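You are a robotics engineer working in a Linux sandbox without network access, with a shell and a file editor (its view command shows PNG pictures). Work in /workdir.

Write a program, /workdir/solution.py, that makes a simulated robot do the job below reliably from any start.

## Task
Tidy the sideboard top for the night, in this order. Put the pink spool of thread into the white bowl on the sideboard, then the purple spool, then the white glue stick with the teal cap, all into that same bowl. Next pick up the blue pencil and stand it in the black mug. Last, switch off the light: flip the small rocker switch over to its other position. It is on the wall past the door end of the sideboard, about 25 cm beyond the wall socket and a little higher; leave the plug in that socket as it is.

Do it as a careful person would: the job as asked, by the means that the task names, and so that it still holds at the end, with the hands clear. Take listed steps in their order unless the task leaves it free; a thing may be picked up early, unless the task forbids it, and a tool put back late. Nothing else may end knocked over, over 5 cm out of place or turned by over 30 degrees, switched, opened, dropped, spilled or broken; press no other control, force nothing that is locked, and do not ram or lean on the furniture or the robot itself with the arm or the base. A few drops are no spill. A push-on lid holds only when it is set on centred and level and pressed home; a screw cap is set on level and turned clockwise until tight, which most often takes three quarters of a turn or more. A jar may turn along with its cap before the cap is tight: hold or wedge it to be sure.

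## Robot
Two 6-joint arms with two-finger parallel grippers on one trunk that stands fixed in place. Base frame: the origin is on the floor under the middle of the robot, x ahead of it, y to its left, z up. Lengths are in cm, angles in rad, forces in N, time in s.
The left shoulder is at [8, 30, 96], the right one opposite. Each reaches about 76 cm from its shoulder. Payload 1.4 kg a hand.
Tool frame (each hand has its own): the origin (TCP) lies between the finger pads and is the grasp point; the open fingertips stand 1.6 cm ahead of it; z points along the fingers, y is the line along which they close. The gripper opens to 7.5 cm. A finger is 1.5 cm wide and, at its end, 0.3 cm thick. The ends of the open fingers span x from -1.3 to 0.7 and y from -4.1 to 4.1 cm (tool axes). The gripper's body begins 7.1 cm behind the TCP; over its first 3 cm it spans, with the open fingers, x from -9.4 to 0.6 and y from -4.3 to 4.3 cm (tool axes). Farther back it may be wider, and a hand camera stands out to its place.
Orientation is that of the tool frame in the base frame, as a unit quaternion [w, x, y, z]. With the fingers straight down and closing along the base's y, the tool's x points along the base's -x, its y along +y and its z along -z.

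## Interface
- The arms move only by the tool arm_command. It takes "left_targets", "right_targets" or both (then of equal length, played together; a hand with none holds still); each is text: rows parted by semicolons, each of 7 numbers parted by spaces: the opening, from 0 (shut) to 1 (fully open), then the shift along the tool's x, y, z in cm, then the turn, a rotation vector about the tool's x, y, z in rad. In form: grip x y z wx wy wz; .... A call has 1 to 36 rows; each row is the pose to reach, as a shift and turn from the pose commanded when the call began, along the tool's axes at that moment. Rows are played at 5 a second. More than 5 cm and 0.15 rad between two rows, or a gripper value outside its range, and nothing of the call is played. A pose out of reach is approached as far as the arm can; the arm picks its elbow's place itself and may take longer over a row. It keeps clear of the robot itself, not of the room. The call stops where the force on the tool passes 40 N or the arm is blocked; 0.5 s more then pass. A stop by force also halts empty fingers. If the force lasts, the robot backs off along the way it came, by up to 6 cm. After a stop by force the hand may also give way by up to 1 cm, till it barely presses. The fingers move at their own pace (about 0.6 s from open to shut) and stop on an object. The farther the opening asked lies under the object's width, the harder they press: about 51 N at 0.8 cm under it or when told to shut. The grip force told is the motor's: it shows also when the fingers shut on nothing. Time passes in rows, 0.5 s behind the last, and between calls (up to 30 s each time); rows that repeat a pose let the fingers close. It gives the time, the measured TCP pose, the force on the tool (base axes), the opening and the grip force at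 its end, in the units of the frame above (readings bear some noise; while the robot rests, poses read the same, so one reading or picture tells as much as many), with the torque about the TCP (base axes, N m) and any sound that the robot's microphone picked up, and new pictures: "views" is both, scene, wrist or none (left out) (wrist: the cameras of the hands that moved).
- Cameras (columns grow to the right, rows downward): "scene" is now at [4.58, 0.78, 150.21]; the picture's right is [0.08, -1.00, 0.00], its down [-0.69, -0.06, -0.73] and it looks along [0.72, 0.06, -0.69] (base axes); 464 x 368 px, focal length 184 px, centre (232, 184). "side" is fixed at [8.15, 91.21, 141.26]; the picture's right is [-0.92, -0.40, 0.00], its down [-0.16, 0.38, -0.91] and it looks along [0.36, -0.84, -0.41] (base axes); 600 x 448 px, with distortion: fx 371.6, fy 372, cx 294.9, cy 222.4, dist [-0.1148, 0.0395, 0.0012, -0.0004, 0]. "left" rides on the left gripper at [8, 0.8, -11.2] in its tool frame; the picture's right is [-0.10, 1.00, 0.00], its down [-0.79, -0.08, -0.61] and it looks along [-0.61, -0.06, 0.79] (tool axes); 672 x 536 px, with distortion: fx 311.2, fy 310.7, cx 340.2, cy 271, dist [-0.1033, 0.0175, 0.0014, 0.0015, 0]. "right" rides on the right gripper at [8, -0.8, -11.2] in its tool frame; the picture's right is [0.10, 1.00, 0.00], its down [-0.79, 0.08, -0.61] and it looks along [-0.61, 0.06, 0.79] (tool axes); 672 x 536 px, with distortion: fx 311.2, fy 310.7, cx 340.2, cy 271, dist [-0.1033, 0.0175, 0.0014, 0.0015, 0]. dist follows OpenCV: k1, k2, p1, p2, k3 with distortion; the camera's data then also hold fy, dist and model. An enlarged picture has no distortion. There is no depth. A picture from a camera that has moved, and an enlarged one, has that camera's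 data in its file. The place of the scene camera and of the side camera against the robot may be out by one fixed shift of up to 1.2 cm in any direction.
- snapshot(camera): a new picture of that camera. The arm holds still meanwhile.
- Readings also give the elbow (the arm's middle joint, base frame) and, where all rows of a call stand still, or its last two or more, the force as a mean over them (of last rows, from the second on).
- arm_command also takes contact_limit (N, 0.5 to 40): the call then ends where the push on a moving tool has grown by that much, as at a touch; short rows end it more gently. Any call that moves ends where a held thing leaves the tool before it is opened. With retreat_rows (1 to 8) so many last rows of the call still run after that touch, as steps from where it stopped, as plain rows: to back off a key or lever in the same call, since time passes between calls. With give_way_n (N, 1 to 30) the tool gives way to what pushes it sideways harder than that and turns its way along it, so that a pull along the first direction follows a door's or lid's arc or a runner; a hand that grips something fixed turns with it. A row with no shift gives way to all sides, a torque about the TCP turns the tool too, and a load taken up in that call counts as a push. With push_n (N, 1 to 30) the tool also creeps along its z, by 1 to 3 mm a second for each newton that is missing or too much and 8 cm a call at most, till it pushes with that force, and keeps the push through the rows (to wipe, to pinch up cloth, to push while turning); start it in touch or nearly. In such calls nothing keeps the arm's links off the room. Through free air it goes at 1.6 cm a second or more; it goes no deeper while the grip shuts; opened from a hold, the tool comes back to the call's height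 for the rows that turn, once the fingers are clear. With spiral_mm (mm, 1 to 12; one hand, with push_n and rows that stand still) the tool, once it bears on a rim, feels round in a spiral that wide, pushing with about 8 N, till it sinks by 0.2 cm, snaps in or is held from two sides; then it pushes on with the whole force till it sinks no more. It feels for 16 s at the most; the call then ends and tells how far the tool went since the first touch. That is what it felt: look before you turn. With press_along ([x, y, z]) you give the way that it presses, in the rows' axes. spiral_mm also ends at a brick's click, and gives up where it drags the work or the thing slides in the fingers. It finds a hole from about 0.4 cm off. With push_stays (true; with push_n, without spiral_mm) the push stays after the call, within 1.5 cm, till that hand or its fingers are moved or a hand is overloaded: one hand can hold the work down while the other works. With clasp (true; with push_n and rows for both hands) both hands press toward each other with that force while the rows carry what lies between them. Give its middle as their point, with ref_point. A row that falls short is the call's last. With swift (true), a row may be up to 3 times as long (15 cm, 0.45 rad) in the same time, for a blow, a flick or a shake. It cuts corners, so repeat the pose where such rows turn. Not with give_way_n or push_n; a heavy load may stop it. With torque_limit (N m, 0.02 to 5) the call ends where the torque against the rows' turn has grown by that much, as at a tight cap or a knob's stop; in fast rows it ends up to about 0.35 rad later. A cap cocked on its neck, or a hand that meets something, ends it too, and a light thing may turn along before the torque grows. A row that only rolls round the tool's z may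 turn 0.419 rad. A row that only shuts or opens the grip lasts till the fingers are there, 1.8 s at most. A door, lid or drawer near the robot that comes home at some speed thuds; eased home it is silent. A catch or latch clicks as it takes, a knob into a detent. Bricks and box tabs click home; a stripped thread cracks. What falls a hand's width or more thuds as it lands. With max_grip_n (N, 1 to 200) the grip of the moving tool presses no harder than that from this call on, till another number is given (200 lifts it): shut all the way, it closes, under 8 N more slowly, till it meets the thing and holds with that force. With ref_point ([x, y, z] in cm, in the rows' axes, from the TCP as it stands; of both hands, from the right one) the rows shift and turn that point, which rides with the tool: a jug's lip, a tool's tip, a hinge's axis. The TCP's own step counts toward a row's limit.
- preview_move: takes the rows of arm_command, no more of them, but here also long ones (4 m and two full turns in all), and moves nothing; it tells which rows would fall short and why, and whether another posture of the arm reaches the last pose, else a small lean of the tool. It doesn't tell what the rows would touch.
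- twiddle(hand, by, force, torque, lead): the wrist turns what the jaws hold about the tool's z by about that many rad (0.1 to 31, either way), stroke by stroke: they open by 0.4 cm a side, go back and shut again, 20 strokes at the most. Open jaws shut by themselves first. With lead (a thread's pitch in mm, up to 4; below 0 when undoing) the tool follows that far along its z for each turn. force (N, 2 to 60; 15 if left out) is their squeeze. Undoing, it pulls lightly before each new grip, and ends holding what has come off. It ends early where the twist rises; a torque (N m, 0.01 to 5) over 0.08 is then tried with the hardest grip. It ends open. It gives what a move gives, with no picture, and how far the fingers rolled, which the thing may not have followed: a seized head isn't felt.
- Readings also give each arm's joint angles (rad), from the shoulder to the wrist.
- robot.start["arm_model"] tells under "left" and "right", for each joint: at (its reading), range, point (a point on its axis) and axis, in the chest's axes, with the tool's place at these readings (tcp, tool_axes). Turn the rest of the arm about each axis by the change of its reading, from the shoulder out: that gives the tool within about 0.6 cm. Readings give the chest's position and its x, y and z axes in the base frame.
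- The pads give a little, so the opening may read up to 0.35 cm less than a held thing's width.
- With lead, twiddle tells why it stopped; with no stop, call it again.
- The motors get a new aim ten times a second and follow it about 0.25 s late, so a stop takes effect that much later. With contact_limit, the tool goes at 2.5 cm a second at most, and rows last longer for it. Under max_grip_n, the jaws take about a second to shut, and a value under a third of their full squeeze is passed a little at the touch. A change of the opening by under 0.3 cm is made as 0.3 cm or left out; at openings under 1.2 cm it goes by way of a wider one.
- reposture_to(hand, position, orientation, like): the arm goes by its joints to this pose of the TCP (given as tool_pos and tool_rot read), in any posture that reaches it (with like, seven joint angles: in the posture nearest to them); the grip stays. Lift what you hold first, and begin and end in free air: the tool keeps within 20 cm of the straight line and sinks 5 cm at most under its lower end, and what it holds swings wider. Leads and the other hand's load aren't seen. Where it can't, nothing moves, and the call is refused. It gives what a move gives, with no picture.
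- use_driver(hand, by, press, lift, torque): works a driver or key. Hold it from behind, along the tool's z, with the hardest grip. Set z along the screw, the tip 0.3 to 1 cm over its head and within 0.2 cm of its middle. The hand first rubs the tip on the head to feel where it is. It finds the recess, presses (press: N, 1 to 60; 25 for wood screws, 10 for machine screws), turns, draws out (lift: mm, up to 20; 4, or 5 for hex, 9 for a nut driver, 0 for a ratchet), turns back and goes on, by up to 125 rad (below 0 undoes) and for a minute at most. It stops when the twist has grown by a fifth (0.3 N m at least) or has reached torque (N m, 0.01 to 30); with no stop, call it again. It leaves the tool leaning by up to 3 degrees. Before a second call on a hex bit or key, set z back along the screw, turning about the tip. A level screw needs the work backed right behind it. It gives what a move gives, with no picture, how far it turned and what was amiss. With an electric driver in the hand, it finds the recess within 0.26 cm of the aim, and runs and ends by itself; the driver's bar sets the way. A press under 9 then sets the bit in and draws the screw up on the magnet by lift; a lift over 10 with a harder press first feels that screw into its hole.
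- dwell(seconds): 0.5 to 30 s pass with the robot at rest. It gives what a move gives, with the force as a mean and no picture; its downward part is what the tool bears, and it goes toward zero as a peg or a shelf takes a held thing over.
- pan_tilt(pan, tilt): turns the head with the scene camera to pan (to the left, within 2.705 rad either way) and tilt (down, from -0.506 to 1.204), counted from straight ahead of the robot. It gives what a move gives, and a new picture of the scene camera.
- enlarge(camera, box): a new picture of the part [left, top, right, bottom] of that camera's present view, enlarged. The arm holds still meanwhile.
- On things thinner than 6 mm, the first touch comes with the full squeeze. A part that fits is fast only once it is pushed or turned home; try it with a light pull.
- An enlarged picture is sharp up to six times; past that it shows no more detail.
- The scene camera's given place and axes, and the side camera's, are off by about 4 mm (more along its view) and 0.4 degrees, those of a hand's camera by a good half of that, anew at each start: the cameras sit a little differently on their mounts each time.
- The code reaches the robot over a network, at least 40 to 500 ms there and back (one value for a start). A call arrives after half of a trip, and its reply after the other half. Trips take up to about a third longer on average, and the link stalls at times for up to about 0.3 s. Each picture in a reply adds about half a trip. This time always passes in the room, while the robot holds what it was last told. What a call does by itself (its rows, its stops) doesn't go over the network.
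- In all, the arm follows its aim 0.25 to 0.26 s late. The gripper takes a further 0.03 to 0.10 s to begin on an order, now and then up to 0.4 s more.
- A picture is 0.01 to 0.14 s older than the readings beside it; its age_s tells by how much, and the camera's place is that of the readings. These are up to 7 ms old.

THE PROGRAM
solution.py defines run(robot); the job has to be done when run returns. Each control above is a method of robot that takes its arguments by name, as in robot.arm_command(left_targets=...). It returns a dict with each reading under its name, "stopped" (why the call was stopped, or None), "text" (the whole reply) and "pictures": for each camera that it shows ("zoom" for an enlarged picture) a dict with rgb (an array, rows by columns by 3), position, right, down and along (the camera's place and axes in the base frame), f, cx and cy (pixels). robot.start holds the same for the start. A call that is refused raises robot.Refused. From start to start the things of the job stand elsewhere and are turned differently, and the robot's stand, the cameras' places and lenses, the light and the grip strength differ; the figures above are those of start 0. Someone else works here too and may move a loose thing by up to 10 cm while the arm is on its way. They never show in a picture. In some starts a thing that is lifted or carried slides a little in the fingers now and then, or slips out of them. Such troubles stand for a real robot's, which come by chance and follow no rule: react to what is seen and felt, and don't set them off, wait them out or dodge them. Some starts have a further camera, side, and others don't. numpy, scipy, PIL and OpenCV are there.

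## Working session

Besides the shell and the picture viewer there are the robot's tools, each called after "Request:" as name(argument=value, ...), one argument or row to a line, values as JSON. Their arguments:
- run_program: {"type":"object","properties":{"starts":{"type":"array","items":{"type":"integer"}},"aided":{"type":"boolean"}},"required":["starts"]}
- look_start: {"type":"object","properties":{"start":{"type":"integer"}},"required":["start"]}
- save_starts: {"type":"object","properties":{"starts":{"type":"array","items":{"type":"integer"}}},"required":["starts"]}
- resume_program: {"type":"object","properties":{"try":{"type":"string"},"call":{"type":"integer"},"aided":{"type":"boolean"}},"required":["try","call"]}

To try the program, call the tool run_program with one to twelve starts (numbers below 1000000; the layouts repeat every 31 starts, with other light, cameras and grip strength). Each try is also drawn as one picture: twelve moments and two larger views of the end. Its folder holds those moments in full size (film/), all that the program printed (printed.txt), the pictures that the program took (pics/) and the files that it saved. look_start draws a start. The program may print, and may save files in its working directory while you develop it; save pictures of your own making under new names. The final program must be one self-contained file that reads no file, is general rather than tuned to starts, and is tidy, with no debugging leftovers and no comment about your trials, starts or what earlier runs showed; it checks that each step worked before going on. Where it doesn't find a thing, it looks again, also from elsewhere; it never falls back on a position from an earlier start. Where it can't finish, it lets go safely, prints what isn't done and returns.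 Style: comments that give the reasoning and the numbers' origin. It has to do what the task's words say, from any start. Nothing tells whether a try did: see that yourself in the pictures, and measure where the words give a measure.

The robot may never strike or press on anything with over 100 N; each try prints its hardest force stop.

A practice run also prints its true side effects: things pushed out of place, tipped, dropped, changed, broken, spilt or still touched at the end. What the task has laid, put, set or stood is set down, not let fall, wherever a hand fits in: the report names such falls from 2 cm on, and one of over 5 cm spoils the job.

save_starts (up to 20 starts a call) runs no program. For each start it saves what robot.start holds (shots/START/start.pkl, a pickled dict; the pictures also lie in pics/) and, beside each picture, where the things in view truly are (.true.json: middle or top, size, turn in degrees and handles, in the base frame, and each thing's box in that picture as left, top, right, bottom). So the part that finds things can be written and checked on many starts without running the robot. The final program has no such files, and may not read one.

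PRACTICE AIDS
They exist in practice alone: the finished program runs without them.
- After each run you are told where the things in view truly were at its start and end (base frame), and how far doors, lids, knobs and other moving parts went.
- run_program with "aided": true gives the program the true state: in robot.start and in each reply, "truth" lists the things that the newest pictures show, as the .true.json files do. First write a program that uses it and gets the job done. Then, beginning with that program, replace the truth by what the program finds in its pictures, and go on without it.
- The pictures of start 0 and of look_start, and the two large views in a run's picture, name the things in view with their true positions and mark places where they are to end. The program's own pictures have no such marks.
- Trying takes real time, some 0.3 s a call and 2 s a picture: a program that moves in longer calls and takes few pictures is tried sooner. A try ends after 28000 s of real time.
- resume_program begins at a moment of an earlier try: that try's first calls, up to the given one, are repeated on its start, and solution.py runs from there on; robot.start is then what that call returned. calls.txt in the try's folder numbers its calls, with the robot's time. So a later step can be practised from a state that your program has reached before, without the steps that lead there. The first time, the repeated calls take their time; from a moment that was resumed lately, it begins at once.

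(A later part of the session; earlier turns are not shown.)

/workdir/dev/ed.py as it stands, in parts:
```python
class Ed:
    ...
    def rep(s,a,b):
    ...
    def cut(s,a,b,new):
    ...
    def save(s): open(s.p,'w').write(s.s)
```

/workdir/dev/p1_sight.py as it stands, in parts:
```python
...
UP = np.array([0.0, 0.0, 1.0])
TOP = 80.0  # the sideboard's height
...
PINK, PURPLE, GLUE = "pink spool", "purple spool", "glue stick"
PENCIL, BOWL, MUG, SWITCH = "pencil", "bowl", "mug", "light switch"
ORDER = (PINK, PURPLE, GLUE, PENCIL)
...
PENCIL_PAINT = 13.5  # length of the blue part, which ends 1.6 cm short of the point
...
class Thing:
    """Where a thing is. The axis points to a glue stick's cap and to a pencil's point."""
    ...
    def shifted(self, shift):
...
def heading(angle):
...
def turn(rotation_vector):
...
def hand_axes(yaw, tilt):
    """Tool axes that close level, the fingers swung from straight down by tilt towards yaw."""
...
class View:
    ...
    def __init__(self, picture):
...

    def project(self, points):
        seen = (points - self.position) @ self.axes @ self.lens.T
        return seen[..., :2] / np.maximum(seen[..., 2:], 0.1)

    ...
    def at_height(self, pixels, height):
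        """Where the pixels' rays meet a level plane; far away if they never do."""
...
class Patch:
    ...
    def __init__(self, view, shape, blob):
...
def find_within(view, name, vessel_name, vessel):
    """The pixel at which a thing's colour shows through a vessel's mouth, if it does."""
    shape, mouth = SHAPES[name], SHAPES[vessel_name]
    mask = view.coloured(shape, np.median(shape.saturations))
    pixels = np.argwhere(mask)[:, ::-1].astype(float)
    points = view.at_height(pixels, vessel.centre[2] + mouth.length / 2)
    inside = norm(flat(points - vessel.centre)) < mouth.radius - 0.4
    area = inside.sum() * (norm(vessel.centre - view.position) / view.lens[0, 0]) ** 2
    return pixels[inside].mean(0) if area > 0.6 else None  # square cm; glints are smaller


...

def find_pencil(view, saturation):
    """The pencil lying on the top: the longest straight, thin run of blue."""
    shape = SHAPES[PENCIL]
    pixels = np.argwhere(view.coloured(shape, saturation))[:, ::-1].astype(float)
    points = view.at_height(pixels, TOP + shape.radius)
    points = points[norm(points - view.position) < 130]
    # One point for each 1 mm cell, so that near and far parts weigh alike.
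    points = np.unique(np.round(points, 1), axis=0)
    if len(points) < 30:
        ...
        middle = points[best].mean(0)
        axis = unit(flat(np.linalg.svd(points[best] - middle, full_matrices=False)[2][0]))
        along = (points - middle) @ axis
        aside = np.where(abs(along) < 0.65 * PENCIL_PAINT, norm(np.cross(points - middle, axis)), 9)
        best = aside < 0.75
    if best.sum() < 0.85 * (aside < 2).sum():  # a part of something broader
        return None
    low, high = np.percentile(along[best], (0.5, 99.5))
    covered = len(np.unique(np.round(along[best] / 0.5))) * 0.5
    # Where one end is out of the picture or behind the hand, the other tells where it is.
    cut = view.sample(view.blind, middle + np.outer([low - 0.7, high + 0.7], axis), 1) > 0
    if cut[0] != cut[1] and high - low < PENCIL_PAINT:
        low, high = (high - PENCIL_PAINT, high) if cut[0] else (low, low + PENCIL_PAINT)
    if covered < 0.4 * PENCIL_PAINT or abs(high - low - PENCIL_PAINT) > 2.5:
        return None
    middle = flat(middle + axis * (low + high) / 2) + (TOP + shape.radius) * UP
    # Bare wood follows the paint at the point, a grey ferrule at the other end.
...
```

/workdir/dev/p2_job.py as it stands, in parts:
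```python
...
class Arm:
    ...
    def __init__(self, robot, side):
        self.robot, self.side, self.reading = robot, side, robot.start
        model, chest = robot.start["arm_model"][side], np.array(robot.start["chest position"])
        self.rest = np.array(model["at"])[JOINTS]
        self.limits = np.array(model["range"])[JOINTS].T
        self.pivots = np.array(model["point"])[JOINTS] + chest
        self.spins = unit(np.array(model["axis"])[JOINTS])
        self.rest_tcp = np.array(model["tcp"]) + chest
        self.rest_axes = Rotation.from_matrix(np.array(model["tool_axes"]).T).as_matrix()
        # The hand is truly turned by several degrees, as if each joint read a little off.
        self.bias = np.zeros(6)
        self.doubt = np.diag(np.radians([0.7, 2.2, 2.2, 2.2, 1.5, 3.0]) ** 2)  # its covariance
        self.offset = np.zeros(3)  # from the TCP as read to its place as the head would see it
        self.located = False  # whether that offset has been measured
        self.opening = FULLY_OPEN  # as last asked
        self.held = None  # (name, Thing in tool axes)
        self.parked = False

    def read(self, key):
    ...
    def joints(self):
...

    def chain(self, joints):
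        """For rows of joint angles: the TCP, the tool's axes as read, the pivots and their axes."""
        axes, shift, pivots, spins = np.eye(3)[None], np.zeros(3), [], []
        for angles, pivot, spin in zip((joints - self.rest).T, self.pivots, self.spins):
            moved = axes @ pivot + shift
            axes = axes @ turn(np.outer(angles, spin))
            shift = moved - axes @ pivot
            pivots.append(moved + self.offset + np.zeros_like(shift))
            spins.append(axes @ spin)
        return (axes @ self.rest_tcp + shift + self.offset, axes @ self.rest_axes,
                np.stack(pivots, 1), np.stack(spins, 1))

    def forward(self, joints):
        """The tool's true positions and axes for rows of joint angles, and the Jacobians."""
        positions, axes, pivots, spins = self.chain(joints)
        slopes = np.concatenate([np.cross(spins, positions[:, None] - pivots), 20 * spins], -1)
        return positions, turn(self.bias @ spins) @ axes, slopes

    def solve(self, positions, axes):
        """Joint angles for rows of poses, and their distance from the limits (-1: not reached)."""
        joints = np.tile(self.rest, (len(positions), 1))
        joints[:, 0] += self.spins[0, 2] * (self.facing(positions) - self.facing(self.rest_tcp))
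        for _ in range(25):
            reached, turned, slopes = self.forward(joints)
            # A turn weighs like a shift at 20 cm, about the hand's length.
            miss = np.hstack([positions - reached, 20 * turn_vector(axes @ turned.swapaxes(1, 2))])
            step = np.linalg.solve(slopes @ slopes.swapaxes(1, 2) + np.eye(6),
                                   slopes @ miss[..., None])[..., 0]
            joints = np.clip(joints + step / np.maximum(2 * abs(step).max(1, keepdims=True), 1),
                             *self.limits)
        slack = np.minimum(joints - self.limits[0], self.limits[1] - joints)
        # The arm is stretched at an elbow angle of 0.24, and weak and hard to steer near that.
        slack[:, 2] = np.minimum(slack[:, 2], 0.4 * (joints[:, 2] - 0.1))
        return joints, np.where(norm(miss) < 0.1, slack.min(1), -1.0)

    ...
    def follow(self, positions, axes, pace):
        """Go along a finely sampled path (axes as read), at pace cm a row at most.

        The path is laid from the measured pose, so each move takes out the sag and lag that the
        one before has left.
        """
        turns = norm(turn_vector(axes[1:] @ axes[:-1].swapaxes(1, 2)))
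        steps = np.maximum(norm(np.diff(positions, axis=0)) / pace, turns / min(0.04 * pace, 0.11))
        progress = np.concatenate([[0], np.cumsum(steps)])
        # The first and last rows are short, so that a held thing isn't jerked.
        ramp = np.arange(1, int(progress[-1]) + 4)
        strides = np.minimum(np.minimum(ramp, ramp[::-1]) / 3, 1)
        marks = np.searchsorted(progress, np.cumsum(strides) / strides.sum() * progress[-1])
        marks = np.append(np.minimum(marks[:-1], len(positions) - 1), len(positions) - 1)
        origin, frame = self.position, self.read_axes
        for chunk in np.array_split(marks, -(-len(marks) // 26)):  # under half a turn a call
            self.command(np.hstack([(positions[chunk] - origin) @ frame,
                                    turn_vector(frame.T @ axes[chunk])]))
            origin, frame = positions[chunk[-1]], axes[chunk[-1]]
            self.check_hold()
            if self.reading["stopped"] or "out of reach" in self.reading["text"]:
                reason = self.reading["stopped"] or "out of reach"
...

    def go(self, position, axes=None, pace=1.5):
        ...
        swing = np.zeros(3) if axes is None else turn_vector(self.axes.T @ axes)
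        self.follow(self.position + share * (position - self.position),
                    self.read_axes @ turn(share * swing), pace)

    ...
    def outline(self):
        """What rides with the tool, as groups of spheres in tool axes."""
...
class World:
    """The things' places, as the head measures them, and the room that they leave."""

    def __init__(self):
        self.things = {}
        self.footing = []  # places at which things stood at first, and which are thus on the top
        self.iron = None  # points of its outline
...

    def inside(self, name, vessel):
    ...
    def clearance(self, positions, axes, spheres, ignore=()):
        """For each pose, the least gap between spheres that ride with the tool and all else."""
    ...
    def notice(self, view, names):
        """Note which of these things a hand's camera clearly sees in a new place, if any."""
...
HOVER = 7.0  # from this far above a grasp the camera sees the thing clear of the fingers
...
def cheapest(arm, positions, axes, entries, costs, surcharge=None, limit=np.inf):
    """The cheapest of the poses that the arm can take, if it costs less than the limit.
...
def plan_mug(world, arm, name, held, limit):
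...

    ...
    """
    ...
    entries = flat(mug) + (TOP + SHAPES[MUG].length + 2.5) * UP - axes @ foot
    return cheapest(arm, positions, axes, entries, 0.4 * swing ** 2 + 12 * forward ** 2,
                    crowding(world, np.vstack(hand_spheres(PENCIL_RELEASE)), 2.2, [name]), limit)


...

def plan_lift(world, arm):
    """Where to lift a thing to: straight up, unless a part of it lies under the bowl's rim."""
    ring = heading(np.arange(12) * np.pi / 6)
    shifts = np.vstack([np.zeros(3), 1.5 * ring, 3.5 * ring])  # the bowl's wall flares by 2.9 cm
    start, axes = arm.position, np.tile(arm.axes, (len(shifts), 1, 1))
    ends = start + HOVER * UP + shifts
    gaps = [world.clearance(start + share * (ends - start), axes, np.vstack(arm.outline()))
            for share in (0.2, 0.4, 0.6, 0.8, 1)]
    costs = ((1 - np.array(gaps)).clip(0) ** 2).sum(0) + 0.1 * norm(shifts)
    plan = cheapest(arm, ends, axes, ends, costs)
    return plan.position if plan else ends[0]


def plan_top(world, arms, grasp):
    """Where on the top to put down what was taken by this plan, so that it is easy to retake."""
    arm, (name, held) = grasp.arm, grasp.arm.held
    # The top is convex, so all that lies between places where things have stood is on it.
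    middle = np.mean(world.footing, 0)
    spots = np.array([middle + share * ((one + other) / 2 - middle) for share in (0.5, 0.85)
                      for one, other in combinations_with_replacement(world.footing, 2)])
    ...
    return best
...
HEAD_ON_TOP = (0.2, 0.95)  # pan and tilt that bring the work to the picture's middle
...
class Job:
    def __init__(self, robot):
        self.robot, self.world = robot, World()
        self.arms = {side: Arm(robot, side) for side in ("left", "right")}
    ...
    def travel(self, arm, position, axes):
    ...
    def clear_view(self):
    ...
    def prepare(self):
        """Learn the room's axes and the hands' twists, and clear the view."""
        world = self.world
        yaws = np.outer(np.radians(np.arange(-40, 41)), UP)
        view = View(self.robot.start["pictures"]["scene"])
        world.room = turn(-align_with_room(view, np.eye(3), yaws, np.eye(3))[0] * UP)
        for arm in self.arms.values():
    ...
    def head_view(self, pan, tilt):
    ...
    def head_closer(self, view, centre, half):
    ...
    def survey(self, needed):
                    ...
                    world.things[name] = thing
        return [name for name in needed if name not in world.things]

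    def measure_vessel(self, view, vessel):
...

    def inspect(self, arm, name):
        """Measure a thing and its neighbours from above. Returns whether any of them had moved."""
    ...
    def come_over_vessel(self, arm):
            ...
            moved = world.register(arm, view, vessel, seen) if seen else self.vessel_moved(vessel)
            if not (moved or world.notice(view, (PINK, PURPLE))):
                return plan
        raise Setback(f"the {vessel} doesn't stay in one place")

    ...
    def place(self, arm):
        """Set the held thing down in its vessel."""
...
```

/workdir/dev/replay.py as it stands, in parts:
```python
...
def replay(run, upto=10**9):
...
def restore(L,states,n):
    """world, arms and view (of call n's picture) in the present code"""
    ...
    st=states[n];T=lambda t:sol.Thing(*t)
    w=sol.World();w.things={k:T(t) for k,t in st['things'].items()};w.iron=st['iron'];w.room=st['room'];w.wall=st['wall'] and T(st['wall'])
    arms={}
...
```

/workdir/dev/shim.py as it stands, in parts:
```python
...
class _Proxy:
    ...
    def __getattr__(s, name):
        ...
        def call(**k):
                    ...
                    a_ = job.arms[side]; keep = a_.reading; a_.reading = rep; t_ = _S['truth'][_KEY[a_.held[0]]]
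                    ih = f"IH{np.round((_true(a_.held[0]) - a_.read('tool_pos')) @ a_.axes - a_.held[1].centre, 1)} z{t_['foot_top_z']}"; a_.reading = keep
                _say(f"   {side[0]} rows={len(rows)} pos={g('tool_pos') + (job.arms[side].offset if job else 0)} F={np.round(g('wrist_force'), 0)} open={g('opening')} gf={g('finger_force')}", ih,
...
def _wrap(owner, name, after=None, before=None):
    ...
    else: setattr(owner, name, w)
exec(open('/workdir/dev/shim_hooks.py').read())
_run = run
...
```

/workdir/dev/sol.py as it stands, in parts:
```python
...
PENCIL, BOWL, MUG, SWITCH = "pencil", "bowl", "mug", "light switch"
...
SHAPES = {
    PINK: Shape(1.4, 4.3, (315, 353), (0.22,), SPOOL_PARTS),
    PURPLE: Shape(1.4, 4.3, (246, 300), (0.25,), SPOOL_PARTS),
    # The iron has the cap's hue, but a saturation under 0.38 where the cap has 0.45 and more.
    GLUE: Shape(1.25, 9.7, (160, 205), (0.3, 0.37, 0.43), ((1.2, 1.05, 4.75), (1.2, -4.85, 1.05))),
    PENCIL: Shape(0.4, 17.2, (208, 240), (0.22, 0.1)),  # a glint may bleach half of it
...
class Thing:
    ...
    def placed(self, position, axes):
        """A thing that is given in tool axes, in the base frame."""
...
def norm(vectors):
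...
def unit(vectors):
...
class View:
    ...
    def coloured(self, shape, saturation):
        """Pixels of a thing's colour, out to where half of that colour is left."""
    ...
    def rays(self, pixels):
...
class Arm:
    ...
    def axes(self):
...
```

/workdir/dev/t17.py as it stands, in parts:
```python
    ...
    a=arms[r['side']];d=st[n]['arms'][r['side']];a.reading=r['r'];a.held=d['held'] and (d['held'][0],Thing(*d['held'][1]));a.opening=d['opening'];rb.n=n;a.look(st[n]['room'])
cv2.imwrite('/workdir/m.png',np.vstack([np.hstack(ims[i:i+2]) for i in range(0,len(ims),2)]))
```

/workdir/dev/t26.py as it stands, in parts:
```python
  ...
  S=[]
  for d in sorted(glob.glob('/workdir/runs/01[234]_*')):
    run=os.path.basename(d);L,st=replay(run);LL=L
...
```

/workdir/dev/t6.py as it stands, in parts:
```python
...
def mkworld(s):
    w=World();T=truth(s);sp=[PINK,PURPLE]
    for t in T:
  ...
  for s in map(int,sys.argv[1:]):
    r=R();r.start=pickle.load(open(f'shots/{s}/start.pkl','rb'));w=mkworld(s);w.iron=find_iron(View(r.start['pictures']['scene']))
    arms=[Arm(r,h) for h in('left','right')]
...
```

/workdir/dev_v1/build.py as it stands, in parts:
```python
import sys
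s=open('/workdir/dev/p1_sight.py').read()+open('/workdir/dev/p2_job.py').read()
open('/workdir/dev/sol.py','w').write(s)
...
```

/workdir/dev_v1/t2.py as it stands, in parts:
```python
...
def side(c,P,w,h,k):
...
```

```bash
cd /workdir/dev && cat > t28.py <<'EOF'
import sys,glob,os; from replay import *
from sol import *
np.set_printoptions(precision=2,suppress=True)
S=[]
for d in sorted(glob.glob('/workdir/runs/01[234]_*')):
    run=os.path.basename(d);L,st=replay(run)
    ns=[n for n in sorted(st) if L[n][0]=='enlarge' and L[n][1]['camera']=='scene' and any(a['held'] and a['held'][0]==PENCIL for a in st[n]['arms'].values())]
    for n in ns[-1:]:
        w,arms,v=restore(L,st,n);a=[a for a in arms.values() if a.held][0];held=a.held[1];p=held.placed(a.position,a.axes)
        pix=np.argwhere(v.coloured(SHAPES[PENCIL],0.22))[:,::-1].astype(float);rays=v.rays(pix)
        to=p.centre-v.position;near=norm(np.cross(rays,to))<10
        nrm=unit(np.cross(to,p.axis));near&=abs(rays@nrm)*norm(to)<3
        R=rays[near]
        for c in(3,1,.6):
            R=R[abs(R@nrm)*norm(to)<c];nrm=np.linalg.svd(R,full_matrices=False)[2][2]
        ax=unit(np.cross(nrm,a.axes[:,1]));ax*=np.sign(ax@p.axis)
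        ext=np.ptp(R@np.linalg.svd(R,full_matrices=False)[2][1])*norm(to)
        print(run[9:],f'ang {np.degrees(np.cross(p.axis,ax)@a.axes[:,1]):.1f} sens {abs(unit(to)@a.axes[:,1]):.2f} ext {ext:.1f} n {len(R)} side {nrm@to:.1f}')
        S.append(v.rgb)
S=[cv2.resize(s,None,fx=.5,fy=.5,interpolation=cv2.INTER_AREA) for s in S][:18]
cv2.imwrite('/workdir/m.png',np.vstack([np.hstack([cv2.resize(s,(232,184)) for s in S[i:i+6]]) for i in(0,6,12)])[...,::-1])
EOF
python3 t28.py
```

```text
14 ang -0.2 sens 0.48 ext 8.9 n 606 side 0.6
18 ang 5.7 sens 0.17 ext 1.8 n 124 side -0.3
21 ang -0.0 sens 0.55 ext 8.2 n 619 side 0.3
22 ang 0.3 sens 0.53 ext 8.7 n 661 side 0.0
23 ang -0.2 sens 0.58 ext 10.7 n 588 side 0.1
24 ang 1.3 sens 0.48 ext 8.9 n 646 side -0.1
25 ang -0.8 sens 0.49 ext 8.7 n 629 side -0.2
26 ang 0.4 sens 0.54 ext 8.6 n 569 side 0.1
0 ang -0.7 sens 0.46 ext 8.9 n 656 side -0.2
22 ang 0.8 sens 0.53 ext 8.8 n 676 side -0.0
27 ang 0.4 sens 0.54 ext 8.8 n 659 side 0.9
28 ang 0.5 sens 0.51 ext 8.6 n 665 side 0.6
29 ang 6.5 sens 0.17 ext 2.8 n 181 side -0.2
30 ang -0.7 sens 0.54 ext 8.8 n 634 side 0.2
5 ang 1.8 sens 0.54 ext 8.9 n 652 side 0.8
6 ang -4.8 sens 0.49 ext 8.5 n 640 side 0.3
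40 ang 0.4 sens 0.65 ext 9.6 n 657 side 0.1
41 ang 0.3 sens 0.52 ext 9.5 n 751 side -0.7
42 ang -1.0 sens 0.52 ext 8.4 n 747 side -1.1
43 ang 0.6 sens 0.49 ext 8.8 n 625 side 0.1
44 ang -0.2 sens 0.49 ext 9.0 n 692 side 0.4
45 ang -2.7 sens 0.63 ext 9.7 n 628 side 0.7
47 ang 0.0 sens 0.49 ext 8.6 n 595 side 0.3
```

View /workdir/m.png

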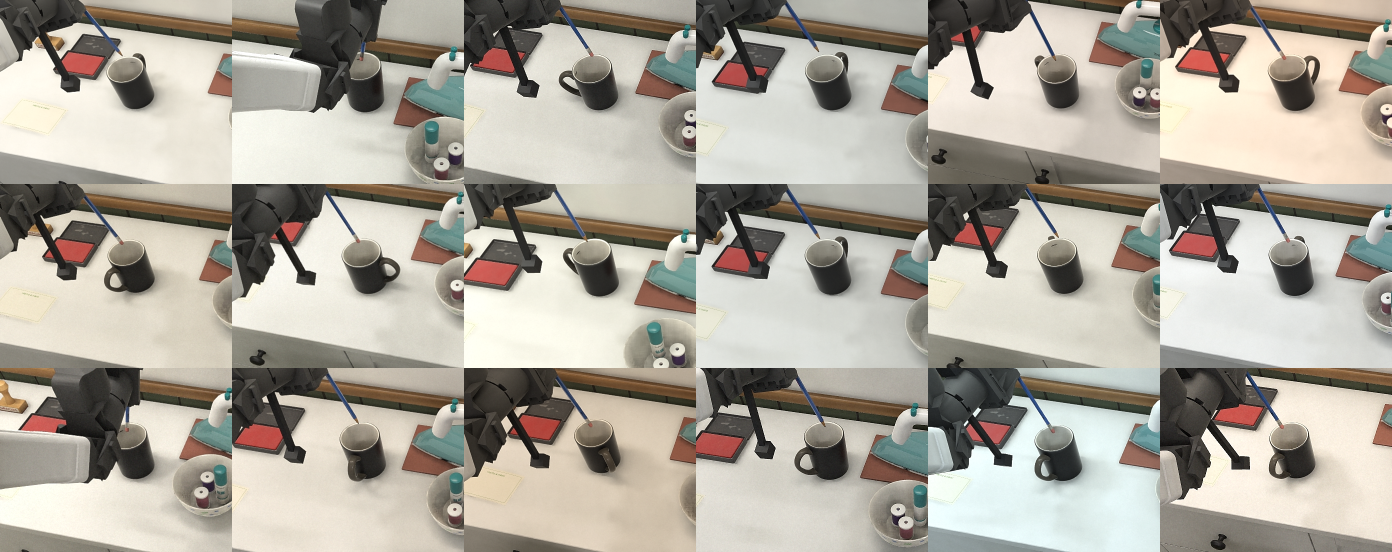

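```bash
cd /workdir/dev && cat > /tmp/e.py <<'EOF'
import sys; sys.path.insert(0,'/workdir/dev')
from ed import Ed
e=Ed('p1_sight.py')
e.cut('def find_pencil(view, saturation):','    covered = len(np.unique','''def thin_run(points):
    """The middle and direction of a pencil-like run among points, and their places along it."""
    # One point for each 1 mm cell, so that near and far parts weigh alike.
    points = np.unique(np.round(points, 1), axis=0)
    if len(points) < 30:
        return None
    best = np.zeros(len(points), bool)
    for first, second in np.random.default_rng(0).choice(points, (200, 2)):
        if 3 < norm(second - first) < PENCIL_PAINT:
            offset, axis = points - (first + second) / 2, unit(second - first)
            on_line = (norm(np.cross(offset, axis)) < 0.55) & (norm(offset) < 0.7 * PENCIL_PAINT)
            best = max(best, on_line, key=np.sum)
    if best.sum() < 30:
        return None
    for _ in range(2):
        middle = points[best].mean(0)
        axis = np.linalg.svd(points[best] - middle, full_matrices=False)[2][0]
        along = (points - middle) @ axis
        aside = np.where(abs(along) < 0.65 * PENCIL_PAINT, norm(np.cross(points - middle, axis)), 9)
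        best = aside < 0.75
    alone = best.sum() > 0.85 * (aside < 2).sum()  # else it is a part of something broader
    return (middle, axis, along[best]) if alone else None


def held_pencil_axis(view, expected, closing):
    """The direction of a pencil that may have swivelled about the line that the fingers close on.

    Returns None if too little of it shows, or if the camera looks along the plane of that turn.
    """
    shape, sight = SHAPES[PENCIL], expected.centre - view.position
    points = view.position + norm(sight) * view.rays(view.pixels_of(shape, max(shape.saturations)))
    found = thin_run(points[norm(points - expected.centre) < 0.6 * shape.length])
    if found is None or np.ptp(found[2]) < 5 or abs(unit(sight) @ closing) < 0.3:
        return None
    axis = unit(np.cross(np.cross(found[0] - view.position, found[1]), closing))
    return axis * np.sign(axis @ expected.axis)


def find_pencil(view, saturation):
    """The pencil lying on the top: the longest straight, thin run of blue."""
    shape = SHAPES[PENCIL]
    points = view.at_height(view.pixels_of(shape, saturation), TOP + shape.radius)
    found = thin_run(points[norm(points - view.position) < 130])
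    if found is None:
        return None
    middle, axis, along = found
    low, high = np.percentile(along, (0.5, 99.5))
''')
e.rep('np.round(along[best] / 0.5)','np.round(along / 0.5)')
e.rep('''    def project(self, points):''','''    def pixels_of(self, shape, saturation):
        return np.argwhere(self.coloured(shape, saturation))[:, ::-1].astype(float)

    def project(self, points):''')
e.rep('''    mask = view.coloured(shape, np.median(shape.saturations))
    pixels = np.argwhere(mask)[:, ::-1].astype(float)
''','''    pixels = view.pixels_of(shape, np.median(shape.saturations))
''')
e.save()
EOF
cat ed.py; python3 /tmp/e.py; grep -n -A8 'def find_pencil' p1_sight.py | tail -3; sed -n '/low, high = np.percentile/,+3p' p1_sight.py; grep -n 'offset' p2_job.py shim.py shim_hooks.py replay.py | cut -c1-150
```

```text
class Ed:
    def __init__(s,p): s.p='/workdir/dev/'+p; s.s=open(s.p).read()
    def rep(s,a,b):
        assert s.s.count(a)==1,(s.s.count(a),a); s.s=s.s.replace(a,b)
    def cut(s,a,b,new):
        assert s.s.count(a)==1,(s.s.count(a),a); i=s.s.index(a); j=s.s.index(b,i); s.s=s.s[:i]+new+s.s[j:]
    def save(s): open(s.p,'w').write(s.s)
484-        return None
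485-    middle, axis, along = found
486-    low, high = np.percentile(along, (0.5, 99.5))
    low, high = np.percentile(along, (0.5, 99.5))
    covered = len(np.unique(np.round(along / 0.5))) * 0.5
    # Where one end is out of the picture or behind the hand, the other tells where it is.
    cut = view.sample(view.blind, middle + np.outer([low - 0.7, high + 0.7], axis), 1) > 0
p2_job.py:24:        self.offset = np.zeros(3)  # from the TCP as read to its place as the head would see it
p2_job.py:25:        self.located = False  # whether that offset has been measured
p2_job.py:35:        return self.read("tool_pos") + self.offset
p2_job.py:70:            pivots.append(moved + self.offset + np.zeros_like(shift))
p2_job.py:72:        return (axes @ self.rest_tcp + shift + self.offset, axes @ self.rest_axes,
p2_job.py:289:        arm.offset, view.position = arm.offset + shift, view.position + shift
p2_job.py:330:            offset = points - thing.centre
p2_job.py:331:            along = offset @ thing.axis
p2_job.py:332:            away = np.sqrt(np.maximum(np.einsum("...i,...i", offset, offset) - along ** 2, 0))
p2_job.py:693:            route = plan_route(self.world, arm, place + arm.offset, hand_axes(yaw, tilt))
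p2_job.py:739:            self.travel(arm, place + arm.offset, hand_axes(yaw, tilt))
p2_job.py:827:            arm.offset = arm.offset + flat(thing.centre - seen.centre)
p2_job.py:834:            arm.offset = arm.offset + (plan.position[2] - arm.position[2]) * UP
p2_job.py:977:            arm.offset = arm.offset + plate.centre - seen.centre
shim.py:60:                _say(f"   {side[0]} rows={len(rows)} pos={g('tool_pos') + (job.arms[side].offset if job else 0)} F={np.round(g('wrist_force
shim_hooks.py:13:_wrap(World, 'register', after=lambda r, w, a, v, n, s: f'register {n} moved={r} offset={a.offset}')
replay.py:21:          arms={k:dict(bias=a.bias,doubt=a.doubt,offset=a.offset,opening=a.opening,located=a.located,parked=a.parked,held=a.held and (a.h
```

```bash
cd /workdir/dev && cat > /tmp/e.py <<'EOF'
import sys; sys.path.insert(0,'/workdir/dev')
from ed import Ed
e=Ed('p2_job.py')
e.cut('        # The hand is truly turned by several degrees, as if','        self.located','''        self.rest_levers = self.chain(self.rest[None])[2]
        # The hand is truly turned by several degrees, as if each joint read a little off. Nearly
        # all of that is in the three joints of the wrist.
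        self.bias = np.zeros(6)
        self.doubt = np.diag(np.radians([0.6, 0.9, 0.9, 3.5, 1.7, 2.6]) ** 2)  # its covariance
        self.offset = np.zeros(3)  # what then still lies between the hand's measure and the head's
''')
e.rep('''        return self.read("tool_pos") + self.offset
''','''        return self.read("tool_pos") + self.drift(self.chain(self.joints[None])[2])[0]
''')
e.cut('    def chain(self, joints):','    def solve(','''    def chain(self, joints):
        """For rows of joint angles: the TCP and axes as read, and how each joint shifts and turns them."""
        axes, shift, pivots, spins = np.eye(3)[None], np.zeros(3), [], []
        for angles, pivot, spin in zip((joints - self.rest).T, self.pivots, self.spins):
            moved = axes @ pivot + shift
            axes = axes @ turn(np.outer(angles, spin))
            shift = moved - axes @ pivot
            pivots.append(moved + np.zeros_like(shift))
            spins.append(axes @ spin)
        positions, spins = axes @ self.rest_tcp + shift, np.stack(spins, 1)
        levers = np.cross(spins, positions[:, None] - np.stack(pivots, 1))
        return positions, axes @ self.rest_axes, levers, spins

    def drift(self, levers):
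        """From the TCP as read to its place. At rest the bias doesn't shift it; elsewhere it does."""
        return self.bias @ (levers - self.rest_levers) + self.offset

    def forward(self, joints):
        """The tool's true positions and axes for rows of joint angles, and the Jacobians."""
        positions, axes, levers, spins = self.chain(joints)
        return (positions + self.drift(levers), turn(self.bias @ spins) @ axes,
                np.concatenate([levers, 20 * spins], -1))

''')
e.rep('''"""For rows of joint angles: the TCP and axes as read, and how each joint shifts and turns them."""''','''"""For rows of joint angles: the tool's pose as read; how each joint shifts and turns it."""''')
e.rep('''"""From the TCP as read to its place. At rest the bias doesn't shift it; elsewhere it does."""''','''"""From the TCP as read to where it is. The bias shifts it in any posture but the first."""''')
e.rep('Go along a finely sampled path (axes as read)','Go along a finely sampled path (poses as read)')
e.rep('origin, frame = self.position, self.read_axes','origin, frame = self.read("tool_pos"), self.read_axes')
e.rep('self.follow(self.position + share * (position - self.position),','self.follow(self.read("tool_pos") + share * (position - self.position),')
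e.rep('arm, place + arm.offset, hand_axes(yaw, tilt))\n            arm.follow','arm, np.array(place), hand_axes(yaw, tilt))\n            arm.follow')
e.rep('self.travel(arm, place + arm.offset,','self.travel(arm, np.array(place),')
# head position
e.rep('''    def __init__(self):
        self.things = {}
''','''    def __init__(self, head):
        self.head, self.things = np.array(head), {}
''')
e.rep('self.robot, self.world = robot, World()','self.robot, self.world = robot, World(robot.start["pictures"]["scene"]["position"])')
e.rep('''    return cheapest(arm, positions, axes, entries, 0.4 * swing ** 2 + 12 * forward ** 2,
''','''    # The head checks how the pencil hangs, for which it has to see the hand from the side.
    from_side = abs(axes[..., 1] @ unit(mug + SHAPES[name].length * UP - world.head))
    costs = 0.4 * swing ** 2 + 12 * forward ** 2 + 3 * (0.45 - from_side).clip(0)
    return cheapest(arm, positions, axes, entries, costs,
''')
e.cut('def plan_lift(world, arm):','def plan_top(','''def plan_lift(world, arm):
    """Where to lift a thing to.

    Aslant towards the wall, so that it isn't carried along the top's front edge, but clear of
    its neighbours: a part of it may even lie under the bowl's rim.
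    """
    ring = heading(np.arange(12) * np.pi / 6)
    shifts = np.vstack([np.zeros(3), 1.5 * ring, 3.5 * ring, 6 * ring])
    start, axes = arm.position, np.tile(arm.axes, (len(shifts), 1, 1))
    ends = start + HOVER * UP + shifts
    gaps = [world.clearance(start + share * (ends - start), axes, np.vstack(arm.outline()))
            for share in (0.2, 0.4, 0.6, 0.8, 1)]
    costs = (0.5 * ((2 - np.array(gaps)).clip(0) ** 2).sum(0)
             + 0.1 * norm(shifts) - 0.15 * shifts @ world.room[:, 0])
    plan = cheapest(arm, ends, axes, ends, costs)
    return plan.position if plan else ends[0]


''')
e.rep('''        world = self.world
        self.clear_view()
        whole = self.head_view(*HEAD_ON_TOP)
''','''        world, before = self.world, copy(self.world)
        self.clear_view()
        whole = self.head_view(*HEAD_ON_TOP)
''')
e.rep('''        return [name for name in needed if name not in world.things]
''','''        # The bowl's near wall may hide a spool that has been seen in it before.
        for name in set(ORDER) - {*world.things, *needed}:
            if before.inside(name, BOWL) and BOWL in world.things:
                shift = world.things[BOWL].centre - before.things[BOWL].centre
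                world.things[name] = before.things[name].shifted(shift)
        return [name for name in needed if name not in world.things]
''')
e.rep('''    def inspect(self, arm, name):''','''    def pencil_swivelled(self, arm):
        """Whether the head sees that the pencil has turned in the fingers, which is then noted."""
        held, axes = arm.held[1], arm.axes
        expected = held.placed(arm.position, axes)
        view = self.head_closer(self.head_view(*HEAD_ON_TOP), expected.centre, 9)
        axis = held_pencil_axis(view, expected, axes[:, 1])
        # The head's measure is good to 1 degree; 3 degrees put the foot 0.7 cm off.
        if axis is None or axis @ expected.axis > np.cos(np.radians(3)):
            return False
        beyond_grip = (held.centre - [0, 0, 1.2]) @ held.axis  # it is held 0.4 cm from the tips
        arm.held = PENCIL, Thing(held.centre + beyond_grip * (axis @ axes - held.axis), axis @ axes)
        return True

    def inspect(self, arm, name):''')
e.rep('''            if not (moved or world.notice(view, (PINK, PURPLE))):
                return plan
''','''            moved = moved or (self.pencil_swivelled(arm) if name == PENCIL
                              else world.notice(view, (PINK, PURPLE)))
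            if not moved:
                return plan
''')
e.save()
e=Ed('shim.py')
e.rep("""                ih = ''
""","""                ih = ''; pos_ = g('tool_pos')
                if job:
                    a_ = job.arms[side]; keep = a_.reading; a_.reading = rep; pos_ = a_.position; a_.reading = keep
""")
e.rep("a_.read('tool_pos')) @","pos_ + a_.offset) @")
e.rep("g('tool_pos') + (job.arms[side].offset if job else 0)","pos_")
e.save()
e=Ed('replay.py');e.rep('w=sol.World()',"w=sol.World(L[0][2]['pictures']['scene']['position'])");e.save()
e=Ed('t6.py');e.rep('w=World()',"w=World([4.6,.8,150])");e.save()
open('/workdir/dev/shim_hooks.py','a').write("""_wrap(globals(), 'held_pencil_axis', after=lambda r, v, e, c: f'held_pencil_axis {None if r is None else round(np.degrees(np.cross(e.axis, r) @ c), 1)} sens {unit(e.centre - v.position) @ c:.2f}')
""")
EOF
python3 /tmp/e.py; cd ..; python3 dev/build.py shim;  awk 'length>100{print FILENAME":"FNR": "$0}' dev/p1_sight.py dev/p2_job.py; cd dev;  sed -i 's#shots/{s}#/workdir/shots/{s}#' t6.py; cd ..; python3 dev/t6.py 18 29 14 15 22 | cut -c1-200
```

```text
18 | l (-110,40) 1.7>(-87,40) 1.2 $2.0 [ 0.  -2.3] | l (-50,30) 2.1>(33,30) 1.1 $0.9 [2.  1.2] | l (-50,40) 6.6>(-27,40) 2.0 $0.4 [-2.   1.2] | l (-89,0) 2.0>(-2,90) 3.0 $0.6 2s
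29 | l (-70,20) 2.2>(-32,20) 1.3 $0.5 [-2.   1.1] | l (-10,10) 1.7>(28,20) 1.2 $3.2 [2.  1.1] | l (-30,20) 6.5>(-12,20) 1.4 $0.3 [ 0.  -2.3] | l (105,-20) 2.0>(9,70) 2.9 $0.7 2s
14 | l (-30,20) 2.1>(1,20) 1.3 $0.4 [-2.3  0. ] | l (-10,30) 3.4>(-59,30) 1.1 $0.8 [ 1.1 -2. ] | l (-40,20) 4.1>(-19,20) 1.5 $0.3 [1.1 2. ] | l (91,-20) 2.0>(19,70) 2.9 $0.7 2s
15 | l (-10,20) 2.5>(3,20) 1.3 $0.5 [-2.3  0. ] | l (-40,30) 2.3>(-57,30) 1.1 $0.7 [ 1.1 -2. ] | l (-20,20) 2.0>(-17,20) 1.5 $0.3 [1.1 2. ] | l (-90,-20) 2.0>(12,70) 2.9 $0.6 2s
22 | r (30,20) 2.1>(26,20) 1.3 $0.7 [-2.  -1.1] | r (80,50) 2.0>(-14,50) 1.0 $1.2 [ 2.  -1.2] | l (-50,20) 4.1>(-48,20) 1.5 $0.3 [0.  2.3] | l (83,-20) 2.0>(8,70) 2.8 $0.8 2s
```

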